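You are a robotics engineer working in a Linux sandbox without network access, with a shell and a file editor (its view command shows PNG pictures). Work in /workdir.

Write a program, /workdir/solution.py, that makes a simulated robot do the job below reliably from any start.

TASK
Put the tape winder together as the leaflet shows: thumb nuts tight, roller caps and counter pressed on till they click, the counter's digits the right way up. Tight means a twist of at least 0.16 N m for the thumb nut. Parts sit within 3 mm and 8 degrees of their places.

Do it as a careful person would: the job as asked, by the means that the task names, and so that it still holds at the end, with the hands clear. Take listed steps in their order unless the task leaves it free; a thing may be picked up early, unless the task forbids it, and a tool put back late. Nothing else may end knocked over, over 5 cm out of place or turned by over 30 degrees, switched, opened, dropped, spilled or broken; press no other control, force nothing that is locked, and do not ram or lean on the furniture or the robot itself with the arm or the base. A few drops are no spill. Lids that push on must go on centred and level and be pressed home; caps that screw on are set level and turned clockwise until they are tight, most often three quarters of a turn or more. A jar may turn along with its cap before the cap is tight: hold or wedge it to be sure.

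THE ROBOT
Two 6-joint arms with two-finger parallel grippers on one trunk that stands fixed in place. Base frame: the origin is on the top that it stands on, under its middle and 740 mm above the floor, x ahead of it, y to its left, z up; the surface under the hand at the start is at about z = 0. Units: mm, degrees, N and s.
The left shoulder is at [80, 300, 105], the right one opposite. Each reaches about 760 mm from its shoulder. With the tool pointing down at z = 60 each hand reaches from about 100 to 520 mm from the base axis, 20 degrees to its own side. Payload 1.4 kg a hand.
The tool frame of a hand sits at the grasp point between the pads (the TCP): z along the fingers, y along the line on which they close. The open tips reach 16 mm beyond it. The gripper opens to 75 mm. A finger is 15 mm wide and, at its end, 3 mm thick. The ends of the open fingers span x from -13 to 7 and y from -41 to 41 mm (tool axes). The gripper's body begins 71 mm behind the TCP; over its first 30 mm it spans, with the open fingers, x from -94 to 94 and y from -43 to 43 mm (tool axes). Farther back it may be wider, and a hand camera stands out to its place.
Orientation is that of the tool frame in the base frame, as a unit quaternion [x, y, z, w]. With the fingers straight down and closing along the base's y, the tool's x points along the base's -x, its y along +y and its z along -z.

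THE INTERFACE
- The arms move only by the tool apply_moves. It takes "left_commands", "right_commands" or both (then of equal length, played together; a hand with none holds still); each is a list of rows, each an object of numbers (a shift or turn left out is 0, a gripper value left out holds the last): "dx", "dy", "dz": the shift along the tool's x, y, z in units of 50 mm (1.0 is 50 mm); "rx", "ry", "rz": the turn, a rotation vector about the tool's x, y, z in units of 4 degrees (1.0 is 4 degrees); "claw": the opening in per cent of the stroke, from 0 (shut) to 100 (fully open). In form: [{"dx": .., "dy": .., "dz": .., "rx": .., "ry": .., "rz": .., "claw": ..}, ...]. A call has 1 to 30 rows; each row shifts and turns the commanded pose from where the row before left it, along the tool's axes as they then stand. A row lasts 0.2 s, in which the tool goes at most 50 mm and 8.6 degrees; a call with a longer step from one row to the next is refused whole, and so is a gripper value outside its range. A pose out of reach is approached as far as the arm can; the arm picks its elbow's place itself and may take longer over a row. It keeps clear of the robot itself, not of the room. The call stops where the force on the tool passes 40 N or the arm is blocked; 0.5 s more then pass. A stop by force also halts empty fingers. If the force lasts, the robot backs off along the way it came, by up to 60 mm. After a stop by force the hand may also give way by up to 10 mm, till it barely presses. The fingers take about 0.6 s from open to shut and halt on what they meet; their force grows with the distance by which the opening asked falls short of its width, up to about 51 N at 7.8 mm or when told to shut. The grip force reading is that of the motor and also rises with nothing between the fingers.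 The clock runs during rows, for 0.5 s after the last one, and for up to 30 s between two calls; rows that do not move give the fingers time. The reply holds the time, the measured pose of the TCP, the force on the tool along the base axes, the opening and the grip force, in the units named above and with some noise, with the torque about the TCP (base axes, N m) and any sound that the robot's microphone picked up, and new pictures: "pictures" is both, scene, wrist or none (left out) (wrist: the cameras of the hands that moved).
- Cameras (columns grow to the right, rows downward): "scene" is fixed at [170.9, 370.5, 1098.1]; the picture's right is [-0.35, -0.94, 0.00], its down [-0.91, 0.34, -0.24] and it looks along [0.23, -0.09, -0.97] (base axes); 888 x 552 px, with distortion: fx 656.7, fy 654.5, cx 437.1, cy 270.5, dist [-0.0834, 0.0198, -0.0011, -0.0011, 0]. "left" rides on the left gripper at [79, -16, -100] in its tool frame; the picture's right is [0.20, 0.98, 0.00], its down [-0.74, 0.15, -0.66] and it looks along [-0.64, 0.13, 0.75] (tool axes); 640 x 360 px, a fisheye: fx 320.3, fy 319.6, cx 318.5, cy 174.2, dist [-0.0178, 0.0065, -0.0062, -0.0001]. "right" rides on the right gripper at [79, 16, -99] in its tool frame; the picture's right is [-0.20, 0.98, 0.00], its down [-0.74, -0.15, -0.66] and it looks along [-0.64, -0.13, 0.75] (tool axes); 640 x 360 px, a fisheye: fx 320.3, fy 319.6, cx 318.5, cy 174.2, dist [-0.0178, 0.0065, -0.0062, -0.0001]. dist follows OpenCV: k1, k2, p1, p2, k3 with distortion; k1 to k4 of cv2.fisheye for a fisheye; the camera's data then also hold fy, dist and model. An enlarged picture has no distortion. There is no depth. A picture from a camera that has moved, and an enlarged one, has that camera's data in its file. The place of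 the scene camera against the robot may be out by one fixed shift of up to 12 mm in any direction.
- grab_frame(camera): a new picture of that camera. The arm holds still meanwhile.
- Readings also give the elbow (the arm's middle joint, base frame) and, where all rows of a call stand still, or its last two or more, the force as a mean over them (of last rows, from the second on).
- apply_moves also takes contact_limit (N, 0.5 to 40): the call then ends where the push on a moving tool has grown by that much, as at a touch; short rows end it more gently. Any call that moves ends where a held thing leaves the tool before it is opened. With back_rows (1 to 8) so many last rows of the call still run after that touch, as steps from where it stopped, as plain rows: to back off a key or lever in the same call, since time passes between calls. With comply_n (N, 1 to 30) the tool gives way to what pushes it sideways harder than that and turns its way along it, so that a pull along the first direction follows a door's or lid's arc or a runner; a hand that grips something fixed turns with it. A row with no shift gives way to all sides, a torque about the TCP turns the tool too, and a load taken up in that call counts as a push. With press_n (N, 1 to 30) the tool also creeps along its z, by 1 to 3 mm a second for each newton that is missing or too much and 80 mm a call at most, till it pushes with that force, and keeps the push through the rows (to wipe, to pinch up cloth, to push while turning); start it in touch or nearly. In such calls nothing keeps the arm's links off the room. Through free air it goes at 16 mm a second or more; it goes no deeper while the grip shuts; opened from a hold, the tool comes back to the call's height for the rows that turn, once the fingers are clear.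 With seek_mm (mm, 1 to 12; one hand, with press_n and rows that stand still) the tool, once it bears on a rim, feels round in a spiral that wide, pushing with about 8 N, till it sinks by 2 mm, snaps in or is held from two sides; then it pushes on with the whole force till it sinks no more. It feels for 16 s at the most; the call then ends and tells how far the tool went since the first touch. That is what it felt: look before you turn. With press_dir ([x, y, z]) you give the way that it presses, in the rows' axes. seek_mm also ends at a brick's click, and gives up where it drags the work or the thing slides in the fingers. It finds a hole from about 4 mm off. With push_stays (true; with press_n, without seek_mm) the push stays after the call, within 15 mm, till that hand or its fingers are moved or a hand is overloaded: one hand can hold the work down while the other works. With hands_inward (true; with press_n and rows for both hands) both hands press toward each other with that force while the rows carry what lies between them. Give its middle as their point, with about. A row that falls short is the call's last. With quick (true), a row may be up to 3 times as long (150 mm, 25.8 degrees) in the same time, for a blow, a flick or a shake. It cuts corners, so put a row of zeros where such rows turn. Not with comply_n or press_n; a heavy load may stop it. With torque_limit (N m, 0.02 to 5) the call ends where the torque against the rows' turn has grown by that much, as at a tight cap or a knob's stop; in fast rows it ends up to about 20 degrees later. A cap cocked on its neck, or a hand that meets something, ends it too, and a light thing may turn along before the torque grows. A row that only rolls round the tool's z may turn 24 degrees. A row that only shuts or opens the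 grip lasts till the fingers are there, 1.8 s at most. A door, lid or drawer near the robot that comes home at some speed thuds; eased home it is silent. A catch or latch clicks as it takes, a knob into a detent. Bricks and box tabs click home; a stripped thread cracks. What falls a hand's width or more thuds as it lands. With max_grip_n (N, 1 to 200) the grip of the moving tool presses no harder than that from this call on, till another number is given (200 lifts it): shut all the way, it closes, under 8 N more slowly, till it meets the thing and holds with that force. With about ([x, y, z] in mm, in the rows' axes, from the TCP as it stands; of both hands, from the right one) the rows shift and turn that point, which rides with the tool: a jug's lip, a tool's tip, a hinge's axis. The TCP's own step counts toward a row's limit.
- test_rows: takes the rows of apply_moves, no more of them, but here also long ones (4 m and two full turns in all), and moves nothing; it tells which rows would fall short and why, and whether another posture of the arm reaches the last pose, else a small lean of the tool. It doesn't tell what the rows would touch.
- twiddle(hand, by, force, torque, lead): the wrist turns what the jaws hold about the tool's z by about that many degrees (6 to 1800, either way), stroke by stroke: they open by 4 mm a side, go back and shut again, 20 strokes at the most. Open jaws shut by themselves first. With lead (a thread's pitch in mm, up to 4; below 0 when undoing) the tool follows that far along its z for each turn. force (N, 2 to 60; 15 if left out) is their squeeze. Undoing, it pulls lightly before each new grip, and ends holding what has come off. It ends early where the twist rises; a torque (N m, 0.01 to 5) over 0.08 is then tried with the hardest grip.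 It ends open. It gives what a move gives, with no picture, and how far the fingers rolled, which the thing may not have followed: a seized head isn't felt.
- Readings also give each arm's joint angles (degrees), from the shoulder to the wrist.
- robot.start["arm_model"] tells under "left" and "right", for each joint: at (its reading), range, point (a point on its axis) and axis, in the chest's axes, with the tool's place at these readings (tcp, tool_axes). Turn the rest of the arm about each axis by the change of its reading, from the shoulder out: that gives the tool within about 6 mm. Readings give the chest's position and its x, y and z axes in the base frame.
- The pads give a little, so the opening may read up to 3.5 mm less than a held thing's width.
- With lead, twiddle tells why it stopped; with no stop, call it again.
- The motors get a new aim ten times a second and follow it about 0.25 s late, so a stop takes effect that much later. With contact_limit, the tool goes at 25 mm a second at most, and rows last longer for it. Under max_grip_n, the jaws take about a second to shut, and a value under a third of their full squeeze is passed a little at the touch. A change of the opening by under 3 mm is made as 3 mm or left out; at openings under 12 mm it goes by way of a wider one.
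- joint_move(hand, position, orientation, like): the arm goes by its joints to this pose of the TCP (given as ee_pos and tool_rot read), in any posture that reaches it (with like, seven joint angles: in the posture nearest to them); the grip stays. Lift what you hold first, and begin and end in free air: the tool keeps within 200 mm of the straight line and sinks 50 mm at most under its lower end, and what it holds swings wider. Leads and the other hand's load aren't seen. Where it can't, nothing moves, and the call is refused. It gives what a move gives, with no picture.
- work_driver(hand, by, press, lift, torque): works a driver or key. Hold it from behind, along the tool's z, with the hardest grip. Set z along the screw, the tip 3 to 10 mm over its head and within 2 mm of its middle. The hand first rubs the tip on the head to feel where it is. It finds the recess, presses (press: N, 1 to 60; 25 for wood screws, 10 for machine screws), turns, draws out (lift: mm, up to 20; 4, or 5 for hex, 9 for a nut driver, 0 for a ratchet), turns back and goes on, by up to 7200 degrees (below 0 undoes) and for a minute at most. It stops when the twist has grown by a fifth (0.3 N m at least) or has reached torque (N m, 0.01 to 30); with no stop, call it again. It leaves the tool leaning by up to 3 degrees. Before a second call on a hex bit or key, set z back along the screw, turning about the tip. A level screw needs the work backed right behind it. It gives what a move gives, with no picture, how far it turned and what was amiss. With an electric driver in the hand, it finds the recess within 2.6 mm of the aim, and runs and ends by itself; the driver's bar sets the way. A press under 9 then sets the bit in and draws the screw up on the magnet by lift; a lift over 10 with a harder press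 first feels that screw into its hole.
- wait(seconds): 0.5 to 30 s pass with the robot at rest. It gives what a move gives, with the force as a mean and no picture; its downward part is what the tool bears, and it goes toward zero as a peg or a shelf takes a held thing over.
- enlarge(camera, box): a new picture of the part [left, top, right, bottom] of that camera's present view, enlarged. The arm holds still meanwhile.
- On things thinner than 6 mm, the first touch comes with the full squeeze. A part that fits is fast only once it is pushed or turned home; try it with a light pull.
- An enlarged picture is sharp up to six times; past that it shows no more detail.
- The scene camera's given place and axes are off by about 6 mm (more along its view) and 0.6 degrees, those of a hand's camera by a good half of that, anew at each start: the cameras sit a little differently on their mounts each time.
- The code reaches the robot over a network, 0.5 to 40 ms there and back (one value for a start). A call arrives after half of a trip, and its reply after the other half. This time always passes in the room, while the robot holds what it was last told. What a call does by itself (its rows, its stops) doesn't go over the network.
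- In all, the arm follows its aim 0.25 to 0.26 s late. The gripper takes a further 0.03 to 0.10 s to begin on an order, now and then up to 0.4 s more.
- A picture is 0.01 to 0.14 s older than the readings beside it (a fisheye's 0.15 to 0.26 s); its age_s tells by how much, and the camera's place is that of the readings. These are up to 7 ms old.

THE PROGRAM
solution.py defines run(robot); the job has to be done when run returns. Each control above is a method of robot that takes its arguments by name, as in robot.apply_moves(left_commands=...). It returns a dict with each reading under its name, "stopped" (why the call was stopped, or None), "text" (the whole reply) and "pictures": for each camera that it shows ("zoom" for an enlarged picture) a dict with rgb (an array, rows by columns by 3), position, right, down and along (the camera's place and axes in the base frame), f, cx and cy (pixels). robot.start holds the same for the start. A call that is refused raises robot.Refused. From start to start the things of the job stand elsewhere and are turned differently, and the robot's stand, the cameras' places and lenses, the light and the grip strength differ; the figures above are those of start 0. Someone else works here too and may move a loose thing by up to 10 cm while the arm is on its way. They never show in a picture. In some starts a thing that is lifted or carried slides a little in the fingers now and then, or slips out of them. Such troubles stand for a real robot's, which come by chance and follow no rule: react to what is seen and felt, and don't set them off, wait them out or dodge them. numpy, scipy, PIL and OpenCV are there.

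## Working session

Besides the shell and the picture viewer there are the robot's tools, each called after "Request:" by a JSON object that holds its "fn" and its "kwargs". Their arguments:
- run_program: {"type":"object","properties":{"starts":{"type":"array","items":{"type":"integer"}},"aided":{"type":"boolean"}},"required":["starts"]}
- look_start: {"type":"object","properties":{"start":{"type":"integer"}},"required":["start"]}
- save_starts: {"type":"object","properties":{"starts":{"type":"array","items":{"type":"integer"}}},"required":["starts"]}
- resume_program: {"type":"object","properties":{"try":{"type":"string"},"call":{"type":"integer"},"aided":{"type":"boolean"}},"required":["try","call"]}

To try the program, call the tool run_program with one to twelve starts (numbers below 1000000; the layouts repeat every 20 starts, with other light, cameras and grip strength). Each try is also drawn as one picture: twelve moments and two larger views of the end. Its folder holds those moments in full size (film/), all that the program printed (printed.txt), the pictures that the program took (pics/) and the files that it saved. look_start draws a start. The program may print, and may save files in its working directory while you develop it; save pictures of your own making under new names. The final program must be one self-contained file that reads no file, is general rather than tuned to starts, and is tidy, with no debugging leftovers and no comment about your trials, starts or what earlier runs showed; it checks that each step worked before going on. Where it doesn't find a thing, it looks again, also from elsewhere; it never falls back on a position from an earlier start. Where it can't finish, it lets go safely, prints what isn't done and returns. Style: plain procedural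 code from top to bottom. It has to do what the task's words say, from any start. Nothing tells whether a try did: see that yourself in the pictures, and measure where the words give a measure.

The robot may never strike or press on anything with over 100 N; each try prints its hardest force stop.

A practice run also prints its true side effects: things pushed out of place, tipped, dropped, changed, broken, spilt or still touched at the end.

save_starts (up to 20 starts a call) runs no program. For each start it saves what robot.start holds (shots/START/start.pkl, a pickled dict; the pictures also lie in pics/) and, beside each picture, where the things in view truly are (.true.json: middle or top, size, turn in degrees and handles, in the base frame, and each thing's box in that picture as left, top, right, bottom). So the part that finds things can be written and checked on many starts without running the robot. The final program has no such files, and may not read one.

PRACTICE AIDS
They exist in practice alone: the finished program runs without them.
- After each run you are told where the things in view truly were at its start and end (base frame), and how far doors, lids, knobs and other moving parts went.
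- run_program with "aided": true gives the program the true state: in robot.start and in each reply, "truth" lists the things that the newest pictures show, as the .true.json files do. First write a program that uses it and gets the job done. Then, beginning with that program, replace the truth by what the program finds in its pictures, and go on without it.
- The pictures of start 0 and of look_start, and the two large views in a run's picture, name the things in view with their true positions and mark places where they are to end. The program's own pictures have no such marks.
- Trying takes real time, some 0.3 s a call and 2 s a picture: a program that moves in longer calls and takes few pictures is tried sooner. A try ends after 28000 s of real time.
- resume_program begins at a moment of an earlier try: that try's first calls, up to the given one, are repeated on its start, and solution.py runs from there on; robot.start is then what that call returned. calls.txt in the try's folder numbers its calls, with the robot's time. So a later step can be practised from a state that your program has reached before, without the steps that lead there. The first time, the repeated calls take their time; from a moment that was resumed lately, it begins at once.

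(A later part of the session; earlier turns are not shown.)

```bash
cd /workdir && ls && wc -l src/*.py && cat b.sh && cat src/p1.py
```

```text
L
b.sh
dev
pics
runs
shots
solution.py
src
src_v1
src_v2
start0
   53 src/dbg.py
  364 src/p1.py
  360 src/p2.py
  157 src/p3.py
  170 src/p4.py
  131 src/p5.py
  329 src/p6.py
   95 src/p7.py
  146 src/p8.py
    4 src/t0.py
    8 src/t1.py
   27 src/t10.py
   22 src/t11.py
   15 src/t2.py
   34 src/t3.py
   24 src/t4.py
   27 src/t5.py
   21 src/t6.py
   25 src/t7.py
   27 src/t8.py
   15 src/t9.py
 2054 total
cd /workdir; cat src/p?.py src/$1.py src/dbg.py > solution.py
"""Puts the tape winder together with the left arm, guided by its hand camera.

Poses are 4x4 matrices in the robot's base frame; lengths are in mm, angles in degrees.
"""
from functools import lru_cache
from types import SimpleNamespace

import cv2
import numpy as np
from scipy.optimize import least_squares
from scipy.spatial import ConvexHull
from scipy.spatial.transform import Rotation

S = SimpleNamespace()


class Trouble(Exception):
    """A step did not work."""


class Stop(Trouble):
    """The robot ended a move early."""


def note(*words):
    pass


# ---------------------------------------------------------------- poses

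def shift(x, y, z):
    T = np.eye(4)
    T[:3, 3] = x, y, z
    return T


def turn(axis, angle):
    c, s = np.cos(np.radians(angle)), np.sin(np.radians(angle))
    i, j = (axis + 1) % 3, (axis + 2) % 3
    T = np.eye(4)
    T[i, i], T[i, j], T[j, i], T[j, j] = c, -s, s, c
    return T


def twist(x):
    T = shift(*x[:3])
    T[:3, :3] = cv2.Rodrigues(np.radians(np.array(x[3:], float)))[0]
    return T


def untwist(T):
    return np.r_[T[:3, 3], Rotation.from_matrix(T[:3, :3]).as_rotvec(degrees=True)]


def inv(T):
    return np.linalg.inv(T)


def apply(T, points):
    return np.asarray(points, float) @ T[:3, :3].T + T[:3, 3]


def wrap(angle):
    return (angle + 180) % 360 - 180


def angle_between(A, B):
    return np.linalg.norm(untwist(inv(A) @ B)[3:])


def heading(v):
    return np.degrees(np.arctan2(v[1], v[0]))


def lean(T):
    return np.degrees(np.arccos(np.clip(T[2, 2], -1, 1)))


def upright(T):
    return shift(*T[:3, 3]) @ turn(2, heading(T[:3, 0]))


def apart(A, B):
    return np.hypot(*(A[:2, 3] - B[:2, 3]))


# ---------------------------------------------------------------- the arm's model

SHOULDER = np.array([60, 300, 105.1])
DOWN = np.diag([-1.0, 1, -1, 1])
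JOINT_ZERO = np.array([0, 0, 90, 90, 90, 0])
JOINT_LOW = np.array([-140, -80, 24, -80, 10, -112])
JOINT_HIGH = np.array([140, 110, 168, 79, 170, 112])
LINKS = [shift(*SHOULDER), shift(20, 0, 0), shift(0, 0, 264), shift(245, 0, 60), shift(0, 0, -74), np.eye(4)]
AXES = [(2, -1), (1, 1), (1, 1), (1, 1), (0, 1), (2, 1)]
FLANGE_TO_TOOL = shift(-44, 0, -166.3) @ DOWN
CAMERA_CORNERS = [(x, y, z) for x, z in ((95, -84), (63, -113), (111, -103), (79, -132)) for y in (-42, 10)]
BODY_CORNERS = [(x, y, z) for x in (-94, 10) for y in (-45, 45) for z in (-71, -130)]
MASSES = [(1, 1.4, (0, 0, 132)), (2, 1.0, (122, 0, 30)), (2, 0.6, (245, 0, 60)), (5, 1.2, (-6, 0, -46))]


def link_poses(q):
    T, poses = np.eye(4), []
    for link, (axis, sign), angle in zip(LINKS, AXES, q - JOINT_ZERO):
        T = T @ link @ turn(axis, sign * angle)
        poses.append(T)
    return poses


def forward(q):
    return link_poses(q)[-1] @ FLANGE_TO_TOOL


def inverse(T):
    """The joint angles for a pose of the tool, or None if it is too far."""
    wrist = T @ inv(FLANGE_TO_TOOL)
    q1 = -heading(wrist[:3, 3] - SHOULDER)
    wrist = turn(2, q1) @ shift(*-SHOULDER) @ wrist
    pitch = np.degrees(np.arctan2(wrist[0, 2], wrist[2, 2]))
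    q5 = np.degrees(np.arcsin(np.clip(-wrist[1, 2], -1, 1)))
    q6 = np.degrees(np.arctan2(wrist[1, 0], wrist[1, 1]))
    x, _, z = wrist[:3, 3] - (20, 0, 0) + 74 * turn(1, pitch)[:3, 2]
    span, upper, fore = np.hypot(x, z), 264, np.hypot(245, 60)
    if not 50 < span < upper + fore:
        return None
    q2 = np.degrees(np.arctan2(x, z) - np.arccos((upper**2 + span**2 - fore**2) / (2 * upper * span)))
    q3 = 180 - np.degrees(np.arccos((upper**2 + fore**2 - span**2) / (2 * upper * fore)) + np.arctan2(245, 60))
    return np.array([q1, q2, q3, pitch - q2 - q3, q5, q6]) + JOINT_ZERO


def joint_torques(q, pushes):
    """The torques (N m) on the joints from forces (N) at points on the links."""
    poses, torques = link_poses(q), np.zeros(6)
    axes = np.array([sign * T[:3, axis] for T, (axis, sign) in zip(poses, AXES)])
    origins = np.array([T[:3, 3] for T in poses])
    for link, force, point in pushes:
        moments = np.cross(apply(poses[link], point) - origins, force) / 1000
        torques[:link + 1] += (moments * axes).sum(1)[:link + 1]
    return torques


def weights(q):
    return joint_torques(q, [(link, (0, 0, -9.81 * mass), point) for link, mass, point in MASSES])


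def true_pose(q):
    """Where the tool truly is at these joint readings."""
    return forward(q + S.offset + S.flex * weights(q))


def readings_for(T):
    """The joint readings at which the tool is truly at T, or None if that would stretch the elbow, bend the wrist to
    its stop or bring the camera too near the arm's own foot."""
    q = inverse(T)
    if q is None or (q < JOINT_LOW).any() or (q > JOINT_HIGH).any():
        return None
    q = q - S.offset - S.flex * weights(q - S.offset - S.flex * weights(q))
    clear = all(radius(corner) > (102 if corner[2] < 45 else 64) or corner[2] > 170
                for corner in apply(forward(q), CAMERA_CORNERS))
    return q if clear and q[2] > JOINT_LOW[2] + 3 and q[3] < JOINT_HIGH[3] + 2 else None


def hand_pose(point, yaw, tilt, side=0):
    """The tool at a point, facing along yaw, with its fingers tilted that way from straight down."""
    return shift(*point) @ turn(2, yaw) @ turn(0, side) @ turn(1, -tilt) @ DOWN


def bearing(point):
    return heading(point[:2] - SHOULDER[:2])


def radius(point):
    return np.hypot(*(point[:2] - SHOULDER[:2]))


def polar(angle, distance, z):
    return np.array([SHOULDER[0] + distance * np.cos(np.radians(angle)),
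                     SHOULDER[1] + distance * np.sin(np.radians(angle)), z])


# ---------------------------------------------------------------- shapes

def ring(x, y, z, r):
    """Points along an edge, each with the edge's direction."""
    count = int(np.clip(4 * r, 16, 72))
    a = np.arange(count) * 2 * np.pi / count
    return np.c_[x + r * np.cos(a), y + r * np.sin(a), np.full(count, z), -np.sin(a), np.cos(a), np.zeros(count)]


def line(p, q, count):
    p, q = np.array(p, float), np.array(q, float)
    along = (np.arange(count)[:, None] + 1) / (count + 1)
    return np.c_[p + along * (q - p), np.tile((q - p) / np.linalg.norm(q - p), (count, 1))]


def rectangle(x, y, z, half_x, half_y, count):
    c = [(x + i * half_x, y + j * half_y, z) for i, j in ((-1, -1), (1, -1), (1, 1), (-1, 1))]
    return np.vstack([line(c[i - 1], c[i], count) for i in range(4)])


def solid(points):
    """The planes round the convex hull of the points."""
    return np.unique(ConvexHull(points).equations.round(5), axis=0)


def box(x, y, half_x, half_y, z0, z1):
    return solid([(x + i * half_x, y + j * half_y, z) for i in (-1, 1) for j in (-1, 1) for z in (z0, z1)])


def shape(edges=(), rods=(), solids=()):
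    """A shape has sharp edges, round rods whose outline depends on the view, and solids that hide things."""
    return SimpleNamespace(edges=list(edges), rods=list(rods), solids=list(solids))


def rod(p, q, r, count):
    return np.c_[line(p, q, count), np.full(count, r)]


def post(x, y, r, z0, z1):
    return rod((x, y, z0), (x, y, z1), r, int(min(z1 - z0, 16)))


def turned(profile, x=0, y=0, skip=None):
    """A round shape from the (radius, height) corners of its profile, from the bottom up."""
    form = shape([ring(x, y, z, r) for i, (r, z) in enumerate(profile) if i != skip])
    a = np.arange(20) * np.pi / 10
    for (r0, z0), (r1, z1) in zip(profile, profile[1:]):
        if z1 > z0:
            form.solids.append(solid([(x + r * np.cos(t), y + r * np.sin(t), z)
                                      for r, z in ((r0, z0), (r1, z1)) for t in a]))
        if r0 == r1 and z1 > z0 + 4:
            form.rods.append(post(x, y, r0, z0, z1))
    return form


def rounded_box(half_x, half_y, height, r, count):
    corners = np.array([(i * (half_x - r), j * (half_y - r), z) for i in (-1, 1) for j in (-1, 1) for z in (r, height - r)])
    ways = np.array([(i, j, k) for i in (-1, 0, 1) for j in (-1, 0, 1) for k in (-1, 0, 1) if i or j or k])
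    ways = ways / np.linalg.norm(ways, axis=1, keepdims=True)
    planes = np.c_[ways, -(corners @ ways.T).max(0) - r]
    rods = [rod(p, q, r, count) for p in corners for q in corners if (q >= p).all() and (q - p > 15).sum() == (q > p).sum() == 1]
    return shape([], rods, [planes])


def outline(form, eye):
    """All edges of a shape, with the sides of its rods as seen from the eye."""
    edges = list(form.edges)
    if form.rods:
        points, along, r = np.hsplit(np.vstack(form.rods), [3, 6])
        to_eye = np.cross(np.cross(along, eye - points), along)
        distance = np.maximum(np.linalg.norm(to_eye, axis=1, keepdims=True), r)
        aside = np.cross(along, to_eye) * np.sqrt(1 - (r / distance)**2)
        edges += [np.c_[points + r / distance * (to_eye * r / distance + side * aside), along] for side in (-1, 1)]
    return np.vstack(edges)


def outer_points(form):
    return outline(form, np.array([600, 400, 800]))[:, :3]


def hidden(points, eye, solids, grow):
    """Which points lie behind one of the solids, grown by a margin, as seen from the eye."""
    result = np.zeros(len(points), bool)
    for planes in solids:
        a = points @ planes[:, :3].T + planes[:, 3] - grow
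        b = planes[:, :3] @ eye + planes[:, 3] - grow
        t = a / np.where(a == b, 1e-9, a - b)
        enter = np.where(a > 0, np.where(b > 0, 2, t), 0).max(1)
        leave = np.where(b > 0, t, 1).min(1)
        result |= leave > enter
    return result


def distance_to(points, solids):
    """A lower bound of each point's distance from the solids."""
    return np.min([(points @ planes[:, :3].T + planes[:, 3]).max(1) for planes in solids], axis=0)


SPINDLES = [(-86, 20), (86, 20)]
PINS = [(-62, -58), (0, -40), (62, -58)]
SOCKET = (0, 31)
KNOB = (37, 0)


def base_shape():
    form = rounded_box(135, 80, 14, 2.7, 36)
    for x, y in SPINDLES:
        form.edges += [ring(x, y, 17.1, 13.85), ring(x, y, 57.5, 5), ring(x, y, 67.1, 3)]
        form.rods += [post(x, y, 5, 19, 56), post(x, y, 4, 60, 66)]
        form.solids += turned([(5, 14), (5, 57.5), (4, 57.5), (4, 66.5)], x, y).solids
    for x, y in PINS:
        form.edges += [ring(x, y, 17.1, 6.9), ring(x, y, 51.9, 1.8)]
        form.rods += [post(x, y, 3, 19, 41), post(x, y, 3, 42, 50.5)]
        form.solids += turned([(3, 14), (3, 51)], x, y).solids
    for z in (14, 21.85):
        form.edges += [rectangle(*SOCKET, z, 24.55, 20.85, 10), rectangle(*SOCKET, z, 20.5, 16.8, 10)]
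    for side in (-1, 1):
        form.solids += [box(side * 22.5, SOCKET[1], 2, 20.85, 13, 21.85),
                        box(0, SOCKET[1] + side * 18.8, 24.5, 2.05, 13, 21.85)]
    return form


@lru_cache(64)
def finger_shape(gap):
    """The two fingers in the tool's frame."""
    corners = np.array([(7, 0, 16), (7.25, 2.8, 17.2), (7.5, 7.7, -11.1), (7.7, 25, -53), (-5.8, 0, 16),
                        (-43.6, 1.8, -27.6), (-5.8, 2.8, 17.2), (-30, 7.7, -11.1), (7.5, 1, -11.1),
                        (7.7, 3, -53), (-62, 3, -53), (-62, 25, -53)])
    form = shape()
    for side in (-1, 1):
        c = corners * (1, side, 1) + (0, side * gap / 2, 0)
        form.edges += [line(c[1], c[2], 14), line(c[2], c[3], 16), line(c[0], c[1], 3)]
        if gap > (30 if side > 0 else 60):
            form.edges += [line(c[4], c[5], 16), line(c[0], c[4], 6)]
        form.solids += [solid(c[[0, 1, 2, 4, 6, 7, 8]]), solid(c[[2, 3, 5, 7, 8, 9, 10, 11]])]
    return form


def counter_shape():
    form = rounded_box(20, 16, 34.1, 2.3, 20)
    form.edges += [rectangle(0, -6.5, 34.2, 17.1, 7.5, 16), ring(10.1, 8.5, 34.1, 4.1)]
    form.solids += turned([(4.1, 33), (4.1, 36.5)], 10.1, 8.5).solids
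    return form


def flange_shape(height):
    return turned([(45, 0), (45, 3), (12, 3), (12, height), (5.4, height)])


def crank_shape():
    form, knob = flange_shape(16), turned([(5, 3), (5, 14), (3, 16)], *KNOB)
    return shape(form.edges + knob.edges, form.rods + knob.rods, form.solids + knob.solids)


def kind(form, reach, height, grip_z, squeeze, colour, patch, leans, keyed=False):
    """A kind of part: how far it spreads and how high it is, at what height and how hard the fingertips take it,
    its colour at a patch of points on its upper side, how far it may lean after a fall, and whether it matters which
    way it faces."""
    return SimpleNamespace(form=form, reach=reach, height=height, grip_z=grip_z, squeeze=squeeze,
                           colour=np.array(colour, float), patch=patch[:, :3], leans=leans, keyed=keyed)


KINDS = {
    'counter': kind(counter_shape(), 26, 37, 14, 40, (150, 150, 148), rectangle(-6, 9, 33, 9, 3, 5),
                    (18, 90, 180), True),
    'lower flange': kind(flange_shape(20), 45, 20, 6.5, 30, (155, 155, 150), ring(0, 0, 3, 38), (8, 16, 26)),
    'full roll': kind(turned([(29, 0), (29, 20), (14.55, 20), (12.65, 20)]), 29, 20, 6, 20, (42, 42, 42),
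                      ring(0, 0, 20, 23), (12, 25, 90)),
    'empty core': kind(turned([(17, 0), (17, 20), (12.6, 20)]), 17, 20, 5, 10, (165, 115, 70), ring(0, 0, 19, 15),
                       (22, 90)),
    'upper flange': kind(flange_shape(16), 45, 16, 5.5, 30, (35, 70, 150), ring(0, 0, 3, 30), (8, 16, 26)),
    'crank flange': kind(crank_shape(), 45, 16, 5.5, 30, (160, 35, 30), ring(0, 0, 3, 26), (8, 16, 26), True),
    'thumb nut': kind(turned([(8.2, 0), (8.2, 6.9), (15, 6.9), (15, 16), (13, 18)]), 15, 18, 6, 20, (48, 48, 48),
                      ring(0, 0, 16, 9), (22, 45, 90, 180)),
    'guide roller': kind(turned([(10, 0), (10, 24), (3.43, 24)]), 10, 24, 7, 20, (205, 205, 195), ring(0, 0, 23, 7),
                         (45, 90)),
    'roller cap': kind(turned([(7.8, 0.63), (8, 1.5), (8, 12), (6, 14)], skip=1), 8, 14, 3, 35, (205, 170, 35),
                       ring(0, 0, 13, 4), (45, 90, 180)),
}
BASE = base_shape()
PLATE_COLOUR = np.array([72.0, 105, 85])
TRAY_FLOOR, RIM_HEIGHT, PLATE_HEIGHT = 4, 12, 14
THREAD_PITCH, TIGHT = 1.25, 0.4
```

```bash
cd /workdir && cat src/p2.py src/p3.py
```

```text
# ---------------------------------------------------------------- moving

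FRICTION = np.array([0.3, 0.6, 0.55, 0.55, 0.45, 0.4])
BACKLASH = np.array([0.17, 0.09, 0.02, 0.02, 0.07, 0.05])
STIFFNESS = np.array([1.4, 1.4, 1.4, 0.175, 0.175, 0.175])
RUN_UP = np.array([0.6, 0.6, 0, 1.1, 0, 0])
ROW_UNITS = np.repeat([50, 4], 3)
ROW_GRAIN = np.repeat([0.1, 0.02], 3)
DETOURS = sorted(((inward, tilt) for inward in range(-150, 300, 10) for tilt in range(0, 57, 4)),
                 key=lambda detour: abs(detour[0]) + 6 * detour[1])
HAND_SOLIDS = [solid(CAMERA_CORNERS), solid(BODY_CORNERS), box(40, -16, 40, 12, -130, -105)]


def take_in(reply):
    """Keeps a reply's readings, less the backlash that the motors have taken up."""
    q = np.delete(reply['left_joint angles'], 2)
    finer = forward(q)
    finer[:3, 3] = reply['left_ee_pos']
    if q[2] > 35:
        q = inverse(finer)
    S.q = q if S.aim is None else q - BACKLASH * np.clip((S.aim - q) / FRICTION, -1, 1)
    S.tool = true_pose(S.q)
    S.gap = reply['left_finger_gap']
    S.clicked |= 'snap' in reply['text']
    S.reply = reply


def row_towards(T):
    """The row that takes the commanded pose to T, in the finest steps that the robot takes."""
    x = np.round(untwist(inv(S.command) @ T) / ROW_GRAIN) * ROW_GRAIN
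    S.command = S.command @ twist(x)
    return dict(zip(('dx', 'dy', 'dz', 'rx', 'ry', 'rz'), (x / ROW_UNITS).tolist()))


def command(aims, step=25, **options):
    """Leads the commanded joint angles through the aims, in rows of at most step mm."""
    rows = []
    for aim in aims:
        length = max(np.linalg.norm((forward(aim) - forward(S.aim))[:3, 3]), 3 * np.abs(aim - S.aim).sum())
        rows += [row_towards(forward(q)) for q in np.linspace(S.aim, aim, int(length / step) + 2)[1:]]
        S.aim = aim
    for first in range(0, len(rows), 30):
        take_in(S.robot.apply_moves(left_commands=rows[first:first + 30], **options))
        if S.reply['stopped']:
            S.aim, S.command = S.q, forward(S.q)
            raise Stop(S.reply['stopped'])
        if 'out of reach' in S.reply['text']:
            S.aim = S.q
            anchor()
            raise Trouble('the arm fell short')


def steer(goals, step=25, pause=True, push=None, **options):
    """Takes the joints through the goals, leading each by its friction, and by what it needs for the fingertips to
    push with a force."""
    aims, last = [], S.q
    for goal in goals:
        ways, last = goal - last, goal
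        aim = goal + (FRICTION + BACKLASH) * np.clip(ways / 0.25, -1, 1)
        aims += [aim if push is None else aim + lead_for(goal, push, (0, 0, 16))] * (1 + pause)
    command(aims + aims[-1:] * (not pause), step, **options)


def anchor():
    """Gives the commanded pose anew, since rows are relative and stops shift it."""
    T = forward(S.aim)
    try:
        take_in(S.robot.joint_move(hand='left', position=T[:3, 3].tolist(), like=np.insert(S.aim, 2, 0).tolist(),
                                   orientation=Rotation.from_matrix(T[:3, :3]).as_quat().tolist()))
        S.command = T
    except S.robot.Refused:
        note('REFUSED')
        pass


def lead_for(q, force, point):
    """How far the soft joints must be led for a point of the tool to push with a force."""
    return joint_torques(q, [(5, force, apply(FLANGE_TO_TOOL, point))]) / STIFFNESS


def set_claw(gap, force=200):
    """Opens or shuts the fingers to a gap."""
    row = {'claw': float(np.clip(gap / 75 * 100, 0, 100))}
    take_in(S.robot.apply_moves(left_commands=[row, {'dx': 0}], max_grip_n=force))


def need(T):
    q = readings_for(T)
    if q is None:
        raise Trouble('a place is out of reach')
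    return q


def room_between(T, points, solids, thing):
    """How far a body at T, given by its outer points and its solids, stays from a thing."""
    to_thing = inv(thing.pose) @ T
    return min(distance_to(apply(to_thing, points), thing.form.solids).min(),
               distance_to(apply(inv(to_thing), outer_points(thing.form)[::2]), solids).min())


def clearance(T, gap, but=None):
    """How far the hand at T stays from the table and from the known things. The fingers, whose place is known
    better, may come closer."""
    corners, fingers = np.array(CAMERA_CORNERS + BODY_CORNERS), finger_shape(round(gap))
    room = apply(T, corners)[:, 2].min() - RIM_HEIGHT
    for thing in S.things:
        if thing is not S.held and thing is not but:
            if apart(thing.pose, T) < thing.reach + 190:
                room = min(room, room_between(T, corners, HAND_SOLIDS, thing))
            if apart(thing.pose, T) < thing.reach + 100:
                room = min(room, 3 * room_between(T, outer_points(fingers), fingers.solids, thing))
    return room


def way_clearance(T):
    """How far the hand at T and what it holds stay from everything."""
    room = clearance(T, S.gap)
    if S.held:
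        pose, points = T @ S.grip, outer_points(S.held.form)[::2]
        room = min([room, apply(pose, points)[:, 2].min() - RIM_HEIGHT] +
                   [room_between(pose, points, S.held.form.solids, thing) for thing in S.things
                    if thing is not S.held and apart(thing.pose, pose) < thing.reach + 90])
    return room


def raised(T, z):
    """The readings for T lifted to a height, and drawn in or tilted as far as that needs."""
    angle, distance = bearing(T[:3, 3]), radius(T[:3, 3])
    attitude = turn(2, -angle) @ shift(*-T[:3, 3]) @ T
    for inward, tilt in DETOURS:
        place = shift(*polar(angle, distance - inward, max(z, T[2, 3])))
        q = readings_for(place @ turn(2, angle) @ turn(1, -tilt) @ attitude)
        if q is not None:
            return q
    raise Trouble('the hand cannot rise there')


def rise(height):
    steer([raised(S.tool, S.tool[2, 3] + z) for z in np.linspace(0, height, int(height / 15) + 2)[1:]], pause=False)


def travel(T):
    """Moves the tool through free air to about T, over whatever is in the way."""
    goal = need(T)
    margin = min(22, way_clearance(S.tool) - 1, way_clearance(T) - 1)
    for z in (None, 70, 90, 110, 130, 160, 200):
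        stops = [S.q] + [raised(P, z) for P in (S.tool, T) if z and P[2, 3] < z] + [goal]
        way = [q for a, b in zip(stops, stops[1:]) for q in np.linspace(a, b, int(np.abs(b - a).max() / 2.5) + 2)[1:]]
        if all(way_clearance(true_pose(q)) > margin for q in way):
            break
    steer(stops[1:])
    anchor()


# ---------------------------------------------------------------- seeing

def project(picture, points):
    """The pixels of points that are given in the base frame."""
    x, y, z = np.moveaxis(apply(picture.view, points), -1, 0)
    if picture.dist is None:
        scale = 1 / np.maximum(z, 1e-3)
    else:
        r = np.hypot(x, y) + 1e-9
        angle = np.arctan2(r, z)
        scale = angle * np.polyval(np.r_[picture.dist[::-1], 1], np.minimum(angle**2, 1.7)) / r
    return np.stack([picture.fx * x * scale + picture.cx, picture.fy * y * scale + picture.cy], -1)


def sample(image, pixels):
    flat = pixels.reshape(-1, 2).astype(np.float32)
    grid = np.resize(flat, (len(flat) // 1000 + 1, 1000, 2))
    values = cv2.remap(image, grid, None, cv2.INTER_LINEAR, borderMode=cv2.BORDER_REPLICATE)
    return values.reshape(-1, image.shape[2])[:len(flat)].reshape(pixels.shape[:-1] + (-1,))


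def in_frame(picture, pixels, margin=4):
    return ((pixels > margin) & (pixels < np.array(picture.image.shape[1::-1]) - 1 - margin)).all(-1)


def place_camera(picture, tool):
    picture.tool = tool
    picture.view = inv(tool @ S.mount)
    picture.eye = (tool @ S.mount)[:3, 3]
    return picture


def as_picture(data):
    picture = SimpleNamespace(image=cv2.GaussianBlur(data['rgb'].astype(np.float32), (0, 0), 0.7),
                              fx=data['f'], fy=data.get('fy', data['f']), cx=data['cx'], cy=data['cy'],
                              dist=data.get('dist'), q=S.q, fingers=finger_shape(round(S.gap, 1)))
    return place_camera(picture, S.tool)


def box_picture(left, top, right, bottom):
    return as_picture(S.robot.enlarge(camera='left', box=[float(left), float(top), float(right), float(bottom)])
                      ['pictures']['zoom'])


def wide_picture():
    return box_picture(110, 0, 530, 150)


def close_picture(points, margin=12):
    """An enlarged picture that shows these points."""
    pixels = project(place_camera(S.lens, S.tool), points)
    middle = np.clip((pixels.min(0) + pixels.max(0)) / 2, (60, 30), (580, 330))
    half = np.clip(np.abs(pixels - middle).max(0) + margin, 45, 190)
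    return box_picture(*np.maximum(middle - half, 0), *np.minimum(middle + half, (640, 360)))


def unhidden(picture, points, but=None):
    """Which points are hidden neither by the fingers nor by a known thing."""
    to_tool = inv(picture.tool)
    free = ~hidden(apply(to_tool, points), apply(to_tool, picture.eye), picture.fingers.solids,
                   0.3 if but is S.held else 1.5)
    for thing in S.things:
        pose = picture.tool @ S.grip if thing is S.held else thing.pose
        if thing is not but and np.linalg.norm(pose[:3, 3] - points.mean(0)) < 300:
            free &= ~hidden(apply(inv(pose), points), apply(inv(pose), picture.eye), thing.form.solids, 1.0)
    return free


def visible_edges(picture, thing, T):
    eye = apply(inv(T), picture.eye)
    edges = outline(thing.form, eye)
    edges = edges[in_frame(picture, project(picture, apply(T, edges[:, :3])))]
    edges = edges[~hidden(edges[:, :3], eye, thing.form.solids, -0.3)]
    return edges[unhidden(picture, apply(T, edges[:, :3]), thing)] if len(edges) else edges


def edge_pixels(picture, T, edges):
    """The pixels of edge points, and the unit normals of the edges there."""
    pixels = project(picture, apply(T, edges[..., :3]))
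    along = project(picture, apply(T, edges[..., :3] + 0.05 * edges[..., 3:])) - pixels
    along /= np.linalg.norm(along, axis=-1, keepdims=True) + 1e-12
    return pixels, along[..., ::-1] * (1, -1)


def steps_across(picture, pixels, normals, reach):
    """Where the picture has steps along each normal, and how clear they are."""
    offsets = np.arange(-reach - 1, reach + 1.01, 0.5)
    grid = pixels[:, None] + offsets[:, None] * normals[:, None]
    sideways = (normals[:, ::-1] * (-1, 1))[:, None]
    colours = sum(sample(picture.image, grid + k * sideways) for k in (-1.2, 0, 1.2)) / 3
    change = colours[:, 2:] - colours[:, :-2]
    size = np.sqrt(change.mean(2)**2 + 3 * change.var(2))
    before, here, after = size[:, :-2], size[:, 1:-1], size[:, 2:]
    where = offsets[2:-2] + 0.25 * (before - after) / np.minimum(before - 2 * here + after, -1e-6)
    contrast = here / (0.03 * colours.mean(2)[:, 2:-2] + 1.2)
    peak = (here > before) & (here >= after)
    return peak * where, peak * contrast**2 / (contrast**2 + 2) * np.sqrt(np.minimum(contrast, 9))


def fit_edges(pictures, edges_of, expected, spread, reaches, T):
    """The pose near the expected one at which a shape's edges lie on the pictures' edges, and the share that do."""
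    share = 0
    for reach in reaches:
        views = []
        for picture in pictures:
            edges = edges_of(picture, T)
            if len(edges):
                pixels, normals = edge_pixels(picture, T, edges)
                steps = steps_across(picture, pixels, normals, int(np.ceil(1.5 * reach)))
                views.append((picture, edges[:, :3], pixels, normals, *steps))
        if sum(len(view[1]) for view in views) < 12:
            return T, 0
        for turn_number in range(4):
            sigma = max(0.6 * reach * 0.8**turn_number, 0.6)
            H = np.diag(1 / np.square(spread))
            b = -H @ untwist(inv(expected) @ T)
            nudged = [T] + [T @ twist(0.01 * unit) for unit in np.eye(6)]
            hits = []
            for picture, points, pixels, normals, where, clear in views:
                across = np.array([((project(picture, apply(P, points)) - pixels) * normals).sum(1) for P in nudged])
                J = (across[1:] - across[0]).T / 0.01
                misses = where - across[0][:, None]
                merit = clear * np.exp(-0.5 * (misses / sigma)**2)
                best = np.arange(len(points)), merit.argmax(1)
                weight = np.minimum(merit[best], 1) / (1 + (misses[best] / (0.6 * sigma))**2) / (2 * sigma**2)
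                H += J.T @ (J * weight[:, None])
                b += J.T @ (weight * misses[best])
                hits.append((np.abs(misses[best]) < max(1.2, 0.6 * reach)) & (clear[best] > 0.4))
            T = T @ twist(np.linalg.solve(H, b))
            share = np.concatenate(hits).mean()
    return T, share


def swing_onto_edges(picture, thing, T, span):
    """Moves a pose across the view, by up to span degrees, to where its edges agree best with the picture."""
    edges = visible_edges(picture, thing, T)
    if not len(edges):
        return T
    normals = edge_pixels(picture, T, edges)[1]
    ticks = np.linspace(-span, span, 25)
    swings = [inv(picture.view) @ turn(0, a) @ turn(1, b) @ picture.view @ T for a in ticks for b in ticks]
    pixels = np.array([project(picture, apply(P, edges[:, :3])) for P in swings])
    blur = np.clip(0.55 * picture.fx * np.radians(span / 12), 1.2, 4)
    agreement = sample(edge_directions(picture.image, blur), pixels) * -doubled(*normals.T)
    return swings[(agreement.sum(-1) * in_frame(picture, pixels)).sum(-1).argmax()]


def fit_thing(picture, thing, expected, spread, slack):
    """Fits a thing whose edges may lie up to slack mm from where they are expected. A doubtful fit is tried again
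    from the best place within that slack."""
    distance = np.linalg.norm(picture.eye - expected[:3, 3])
    scale = picture.fx / distance

    def fit(start, slack):
        first, last = np.clip(slack * scale, 3, 45), max(2, 0.45 * scale)
        reaches = np.geomspace(first, last, 3 + int(first > 4 * last) + int(first > 8 * last))
        return fit_edges([picture], lambda picture, T: visible_edges(picture, thing, T), expected, spread, reaches, start)

    best = fit(expected, slack)
    if best[1] < 0.85:
        other = fit(swing_onto_edges(picture, thing, expected, np.degrees(1.5 * slack / distance)), 0.5 * slack)
        best = other if other[1] > best[1] + 0.03 else best
    return best


def edge_directions(image, blur):
    """The direction of the edge at each pixel, as the cosine and sine of twice its angle; zero where there is none."""
    image = cv2.GaussianBlur(image, (0, 0), blur)
    gx, gy = cv2.Sobel(image, -1, 1, 0) / 8, cv2.Sobel(image, -1, 0, 1) / 8
    floor = 3 * ((0.02 * image.mean(2) + 1) / blur)**2
    doubled = np.dstack([(gy * gy - gx * gx).sum(2), (-2 * gx * gy).sum(2)])
    return doubled / ((gx * gx + gy * gy).sum(2) + floor)[..., None]


def doubled(x, y):
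    return np.stack([x * x - y * y, 2 * x * y], -1)


def colour_gap(colours, wanted):
    """How unlike the wanted colour these are, with little weight on brightness; under 1 is alike."""
    ratio = np.log((colours * S.balance + 12) / (wanted + 12))
    return np.hypot(ratio.std(-1) / (0.15 + 0.15 * np.log(wanted + 12).std()), ratio.mean(-1) / 0.6)


def view_from_above(picture, middle, half, z, step):
    """The picture laid out on a level plane round a middle: the plane's points, their colours, and which are seen."""
    ticks = np.arange(-half, half, step)
    points = np.stack(np.broadcast_arrays(middle[0] + ticks[None], middle[1] + ticks[:, None], z), -1)
    pixels = project(picture, points)
    return points, sample(picture.image, pixels), in_frame(picture, pixels)


def middle_of_view(picture):
    ray = inv(picture.view)[:3, :3] @ (0, -0.4, 1)
    return picture.eye - ray * picture.eye[2] / ray[2]


def correlate(image, points, values, step):
    """For each cell, the mean of the image at the points round it, times their values."""
    cells = np.round(points[:, :2] / step).astype(int)
    half = np.abs(cells).max()
    kernel = np.zeros((2 * half + 1, 2 * half + 1), np.float32)
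    np.add.at(kernel, (cells[:, 1] + half, cells[:, 0] + half), values / len(cells))
    return cv2.filter2D(image.astype(np.float32), -1, kernel, borderType=cv2.BORDER_CONSTANT)


# ---------------------------------------------------------------- finding the camera, the base and the arm's errors

def park_right_arm():
    """Draws the idle right hand back from the work."""
    position = np.array(S.reply['right_ee_pos'])
    axes = Rotation.from_quat(S.reply['right_tool_rot']).as_matrix()
    way = np.array([210, -330, max(position[2], 150)]) - position
    count = int(np.linalg.norm(way) / 25) + 1
    row = dict(zip(('dx', 'dy', 'dz'), (axes.T @ way / count / 50).tolist()))
    take_in(S.robot.apply_moves(right_commands=[row] * count))


def calibrate_camera():
    """Finds how the camera sits on the hand from pictures of the fingers."""
    pictures = []
    for gap in (9, 41, 75):
        set_claw(gap)
        pictures.append(place_camera(box_picture(190, 80, 450, 280), np.eye(4)))

    def edges_of(picture, T):
        edges = np.vstack(picture.fingers.edges)
        return edges[in_frame(picture, project(picture, apply(T, edges[:, :3])))]

    T, share = fit_edges(pictures, edges_of, np.eye(4), (3, 3, 3, 0.35, 0.35, 0.35),
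                         (45, 35, 25, 16, 10, 6, 4, 3, 2), np.eye(4))
    note('fingers', untwist(T), share)
    if share > 0.6:
        S.mount = inv(T) @ S.mount
    return share > 0.6


def best_rectangle(points, votes, half_x, half_y):
    """The pose at which a rectangle covers the most votes in a view from above, and their mean there."""
    cells = np.array([(x, y, 0) for x in range(2 - half_x, half_x, 4) for y in range(2 - half_y, half_y, 4)])
    scores = np.array([correlate(votes, apply(turn(2, yaw), cells), 1, 4) for yaw in range(0, 180, 3)])
    yaw, row, column = np.unravel_index(scores.argmax(), scores.shape)
    return shift(*points[row, column, :2], 0) @ turn(2, 3 * yaw), scores.max()


def guess_base(picture):
    """Rough poses of the base from the green of its plate, both ways round."""
    points, colours, seen = view_from_above(picture, middle_of_view(picture), 380, 13, 4)
    logs = np.log((colours + 8) / (np.percentile(colours[seen], 70, axis=0) + 8))
    green = seen & (logs[..., 1] - logs[..., 0] > 0.17) & (logs[..., 1] - logs[..., 2] > 0.02)
    T, score = best_rectangle(points, green - 0.4 * (seen & ~green & (logs.mean(-1) > -0.8)), 135, 80)
    return [T, T @ turn(2, 180)] if score > 0.3 else []


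def place_base(T):
    S.base.pose = T
    for thing in S.things:
        if thing.seat is not None:
            thing.pose = T @ thing.seat


def find_base(picture):
    """The base's pose in a picture, with no knowledge of where it was, or None."""
    fits = []
    for guess in guess_base(picture):
        place_base(guess)
        T, _ = fit_thing(picture, S.base, guess, (30, 30, 30, 6, 6, 6), 20)
        fits.append(fit_thing(picture, S.base, T, (30, 30, 30, 6, 6, 6), 8))
    note('base guesses', [share for _, share in fits])
    T, share = max(fits, key=lambda fit: fit[1], default=(None, 0))
    return T if share > 0.55 else None


def search_base():
    """Looks round for the base and returns the picture that shows it."""
    for angle, distance, z, tilt in ((0, 250, 200, 20), (-15, 210, 190, 16), (15, 320, 220, 25), (-40, 250, 200, 20),
                                     (40, 250, 200, 20), (0, 370, 220, 28)):
        travel(hand_pose(polar(angle, distance, z), angle, tilt))
        picture = wide_picture()
        T = find_base(picture)
        if T is not None:
            place_base(T)
            return picture
    raise Trouble('the winder base was not found')


def fit_arm(sightings):
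    """Fits the joints' offsets and flex, and the base's pose, to sightings of the base from several postures."""
    first = true_pose(sightings[0][0]) @ sightings[0][1]
    level = shift(*first[:2, 3], 0) @ turn(2, heading(first[:3, 0]))
    loads = [weights(q) for q, _ in sightings]
    usual_flex = np.array([0, 0.09, 0.08, 0.6, 0.5, 0])
    spread = np.r_[1e-3, [4] * 5, 1e-3, 0.05, 0.1, 0.5, 0.7, 1e-3, 40, 40, 3, 0.02, 0.02, 10, [0.15] * 3, [0.3] * 3]

    def misfit(x):
        x = x * spread
        to_base, mount = inv(level @ twist(x[12:18])), twist(x[18:])
        return np.concatenate([untwist(to_base @ forward(q + x[:6] + (usual_flex + x[6:12]) * load) @ mount @ seen)
                               / (0.5, 0.5, 0.4, 0.1, 0.1, 0.15) for (q, seen), load in zip(sightings, loads)])

    result = least_squares(lambda x: np.r_[misfit(x), x], np.zeros(24), loss='soft_l1', f_scale=2, max_nfev=25)
    x = result.x * spread
    S.offset, S.flex, S.base.pose = x[:6], usual_flex + x[6:12], level @ twist(x[12:18])
    S.tool = true_pose(S.q)
    note('arm', len(sightings), x[:12], 'rms', misfit(result.x).reshape(-1, 6).std(0)) if len(sightings) > 10 else 0
    return twist(x[18:])


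def pose_looking_at(point, yaw, tilt, distance):
    """The tool's pose from which the camera sees the point at a distance, well clear of the fingers."""
    T = hand_pose((0, 0, 0), yaw, tilt)
    return shift(*(point - apply(T @ S.mount, distance * np.array([0, -0.42, 0.91])))) @ T


def calibrate_arm():
    """Looks at the base from many postures to learn how far the joint readings are from the truth."""
    loose = (10, 10, 10, 3, 3, 3)
    picture = search_base()
    sightings = [(picture.q, inv(picture.tool) @ S.base.pose)]
    fit_arm(sightings)
    for x, yaw, tilt, distance in ((0, 0, 20, 260), (40, -35, 15, 240), (-40, -45, 32, 250), (-50, 0, 40, 230),
                                   (-40, 40, 30, 230), (30, 45, 18, 230), (70, 10, 5, 200), (60, -60, 20, 210),
                                   (-60, -15, 20, 200), (0, 15, 35, 280)):
        point = apply(S.base.pose, (x, 0, 20))
        T = pose_looking_at(point, bearing(point) + yaw, tilt, distance)
        travel(true_pose(raised(T, 125)))
        picture = wide_picture()
        T = swing_onto_edges(picture, S.base, S.base.pose, 6 if len(sightings) < 5 else 2)
        T, share = fit_thing(picture, S.base, T, loose, 7)
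        if share > 0.55:
            sightings.append((picture.q, inv(picture.tool) @ T))
            mount = fit_arm(sightings)
    if len(sightings) < 6:
        raise Trouble('the base was not seen well enough to guide the arm')
    S.mount = mount @ S.mount
    note(len(sightings), 'base', untwist(S.base.pose))
    S.things.append(S.base)
    plate = apply(T, [(x, y, PLATE_HEIGHT) for x in range(-120, 121, 10) for y in range(-70, 71, 10)])
    pixels = project(picture, plate)
    S.balance = PLATE_COLOUR / np.median(sample(picture.image, pixels[in_frame(picture, pixels)]), axis=0)


def begin(robot):
    vars(S).clear()
    S.robot, S.held, S.started, S.things, S.clicked = robot, None, None, [], False
    S.aim, S.offset, S.flex, S.bias, S.balance = None, np.zeros(6), np.zeros(6), np.zeros(6), np.ones(3)
    S.base = SimpleNamespace(name='winder base', form=BASE, reach=157, pose=np.eye(4), seat=None)
    take_in(robot.start)
    S.aim, S.command = S.q, forward(S.q)
    camera = robot.start['pictures']['left']
    seat = shift(*camera['position'])
    seat[:3, :3] = Rotation.from_matrix(np.c_[camera['right'], camera['down'], camera['along']]).as_matrix()
    S.mount = inv(S.tool) @ seat
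    S.lens = as_picture(camera)
    park_right_arm()
    travel(true_pose(raised(hand_pose(S.tool[:3, 3], bearing(S.tool[:3, 3]), 20), 200)))
    for angle in (25, 50, -20, 0):
        travel(hand_pose(polar(angle, 250, 200), angle, 20))
        if calibrate_camera():
            return
    raise Trouble('the fingers were not seen clearly')
```

```bash
cd /workdir && cat src/p4.py
```

```text
# ---------------------------------------------------------------- finding the parts

def new_part(name, pose):
    return SimpleNamespace(name=name, pose=pose, seat=None, share=1, **vars(KINDS[name]))


def colour_misfit(picture, part, T):
    """How unlike its kind a part at T is in colour."""
    points = apply(T, part.patch)
    pixels = project(picture, points)
    seen = in_frame(picture, pixels) & unhidden(picture, points, part)
    return np.median(colour_gap(sample(picture.image, pixels[seen]), part.colour)) if seen.mean() > 0.3 else 9


def middle(part):
    return apply(part.pose, (0, 0, part.height / 2))


def lowest(form, T):
    return apply(T, outer_points(form))[:, 2].min()


def resting_poses(name, leans, floors):
    """The ways in which a kind of part can rest on floors with these leans."""
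    sort, square = KINDS[name], name == 'counter'
    turns = [turn(2, way) @ turn(1, angle) @ turn(2, spin) for angle in leans
             for way in range(0, 360, 12 if square or 45 <= angle <= 90 else 40 if angle % 180 else 360)
             for spin in range(0, 360, 90 if square and angle % 180 else 360)]
    return [shift(0, 0, floor - lowest(sort.form, T)) @ T for T in turns for floor in floors]


def along_sight(picture, points, z):
    """Where the lines of sight through the points pass a height."""
    rays = points - picture.eye
    return picture.eye + rays * (z - picture.eye[2]) / rays[..., 2:]


def sighted_at(picture, point, sort, T):
    """A pose moved sideways till the part's middle is in line with a point."""
    centre = apply(T, (0, 0, sort.height / 2))
    return shift(*along_sight(picture, point, centre[2]) - centre) @ T


def guess_parts(picture, name, poses):
    """Rough poses of parts of a kind, the likeliest first. Tile by tile of the view from above, the picture is
    compared with the colour and the edges that each of the given poses would show there."""
    sort, guesses = KINDS[name], []
    level, step = TRAY_FLOOR + sort.height / 2, 1.25 if sort.reach < 25 else 2
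    for tile in middle_of_view(picture) + [(x, y, level) for x in range(-240, 241, 120) for y in range(-240, 241, 120)]:
        points, colours, seen = view_from_above(picture, tile, 70 + 1.5 * sort.reach, level, step)
        inner = seen & (np.abs(points - tile).max(-1) < 62)
        alike = seen & (colour_gap(colours, sort.colour) < 1.3)
        directions = edge_directions(colours, 0.9) * seen[..., None]
        for pose in poses if (inner & alike).sum() > 20 else []:
            T = sighted_at(picture, tile, sort, pose)
            eye = apply(inv(T), picture.eye)
            edges = outline(sort.form, eye)
            edges = edges[~hidden(edges[:, :3], eye, sort.form.solids, -0.3)]
            spots, ends, patch = (along_sight(picture, apply(T, p), level) - tile
                                  for p in (edges[:, :3], edges[:, :3] + 0.1 * edges[:, 3:], sort.patch))
            along = doubled(*((ends - spots) / np.linalg.norm(ends - spots + 1e-9, axis=1, keepdims=True)).T[:2])
            score = sum(correlate(directions[..., k], spots, along[:, k], step) for k in (0, 1))
            score *= inner & (correlate(alike, patch, 1, step) > 0.55)
            peaks = (score > 0.2) & (score == cv2.dilate(score, np.ones((15, 15))))
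            guesses += [(value, point, pose) for value, point in zip(score[peaks], points[peaks])]
    guesses.sort(key=lambda guess: -guess[0])
    return [sighted_at(picture, point, sort, pose) for _, point, pose in guesses[:60]]


def fit_loose(picture, part, leeway, tipping, slack):
    """Fits a loose part whose height and lean are known so well. A crank is also tried with its knob turned to the
    darkest place."""
    spread = (max(leeway, 5), max(leeway, 5), leeway, tipping, tipping, 6 if part.keyed else 0.01)
    fits = [fit_thing(picture, part, part.pose if tipping > 1 else upright(part.pose), spread, slack)]
    if part.name == 'crank flange':
        knob = post(*KNOB, 0, 4, 16)[:, :3]
        T = min((fits[0][0] @ turn(2, yaw) for yaw in range(0, 360, 2)),
                key=lambda T: sample(picture.image, project(picture, apply(T, knob))).mean())
        fits.append(fit_thing(picture, part, T, spread, 2))
    return max(fits, key=lambda fit: fit[1])


def over_plate(T):
    return (np.abs(apply(inv(S.base.pose), T[:3, 3])[:2]) < (135, 80)).all()


def over_leaflet(T):
    x, y, _ = apply(inv(S.base.pose), T[:3, 3])
    return abs(x) < 300 and y > 215


def spot_parts(picture, name):
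    """The upright parts of a kind that a picture shows on the trays, each with the share of its edges that are seen."""
    tried = []
    for guess in guess_parts(picture, name, resting_poses(name, [0], [TRAY_FLOOR])):
        part = new_part(name, guess)
        if len(tried) < 8 and is_new(part) and all(apart(guess, other.pose) > part.reach for other in tried
                                                   if other.share > 0.8):
            part.pose, part.share = fit_loose(picture, part, 2, 0.2, 2.5)
            tried.append(part)
    return [part for part in tried if part.share > 0.55 and colour_misfit(picture, part, part.pose) < 1.2]


def spot_stray(picture, name):
    """The part of a kind that is not known yet and is seen best on a closer look, however it lies, or None."""
    sort, tried = KINDS[name], []
    poses = resting_poses(name, (0, *sort.leans), (3, 22, 45) if sort.reach > 27 else (3,))
    for guess in guess_parts(picture, name, poses):
        part = new_part(name, guess)
        if len(tried) < 10 and is_new(part) and all(apart(guess, other) > 0.5 * part.reach or
                                                    angle_between(guess, other) > 25 for other, _ in tried):
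            close = close_picture(apply(guess, outer_points(part.form)), 20)
            part.pose, part.share = fit_loose(close, part, 20, 8, 3.5)
            part.share *= colour_misfit(close, part, part.pose) < 1.5 and lowest(part.form, part.pose) > -12
            note('stray?', name, middle(part), 'lean', lean(guess), lean(part.pose), part.share)
            tried.append((guess, part))
    return max([part for _, part in tried if part.share > 0.68 and is_new(part)], default=None,
               key=lambda part: part.share + 0.03 * (lean(part.pose) < 5))


def is_new(part):
    """Whether a part is none of the known ones, nor a drawing on the leaflet."""
    return not over_leaflet(part.pose) and all(np.linalg.norm(middle(part) - middle(other)) > 0.6 * part.reach
                                               for other in S.things[1:])


def look_towards(point, distance=290):
    """Brings the camera over a point, or as near to that as the arm can, and takes a wide picture."""
    least = np.interp(radius(point), (300, 700), (14, 33))
    poses = [pose_looking_at(point, bearing(point), tilt, distance) for tilt in np.arange(least, max(least, 26) + 1, 3)]
    travel(true_pose(raised(next((T for T in poses if readings_for(T) is not None), poses[0]), 130)))
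    return wide_picture()


def known(name):
    return [thing for thing in S.things if thing.name == name]


def forget(part):
    S.things = [thing for thing in S.things if thing is not part]


def tray_views():
    return apply(S.base.pose, [(-285, 40, 0), (285, 20, 0), (-285, 120, 0), (285, 110, 0)])


def survey():
    """Looks for the parts on both sides of the base, and keeps the best seen where there seem to be too many."""
    for point in tray_views():
        picture = look_towards(point)
        found = [part for name in KINDS for part in spot_parts(picture, name)]
        for part in sorted(found, key=lambda part: -part.share - part.reach / 200):
            if all(apart(part.pose, other.pose) > 0.8 * (part.reach + other.reach) for other in S.things[1:]):
                S.things.append(part)
                note('found', part.name, part.pose[:3, 3], heading(part.pose[:3, 0]), part.share)
                if len(known(part.name)) > sum(job.name == part.name for job in JOBS):
                    forget(min(known(part.name), key=lambda other: other.share))


def search(name, near):
    """Looks for one more part of a kind: near a point first, then on the trays and all round the base."""
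    around = apply(S.base.pose, [(x, y, 0) for x, y in ((0, 0), (-130, 130), (130, 130), (200, -120), (0, -150),
                                                        (-200, -150), (420, 60), (-380, -100))])
    for point in [near] + sorted([*tray_views(), *around], key=lambda point: np.linalg.norm(point - near)):
        part = spot_stray(look_towards(np.r_[point[:2], 0]), name)
        if part:
            S.things.append(part)
            return
    raise Trouble('a ' + name + ' was not found')
```

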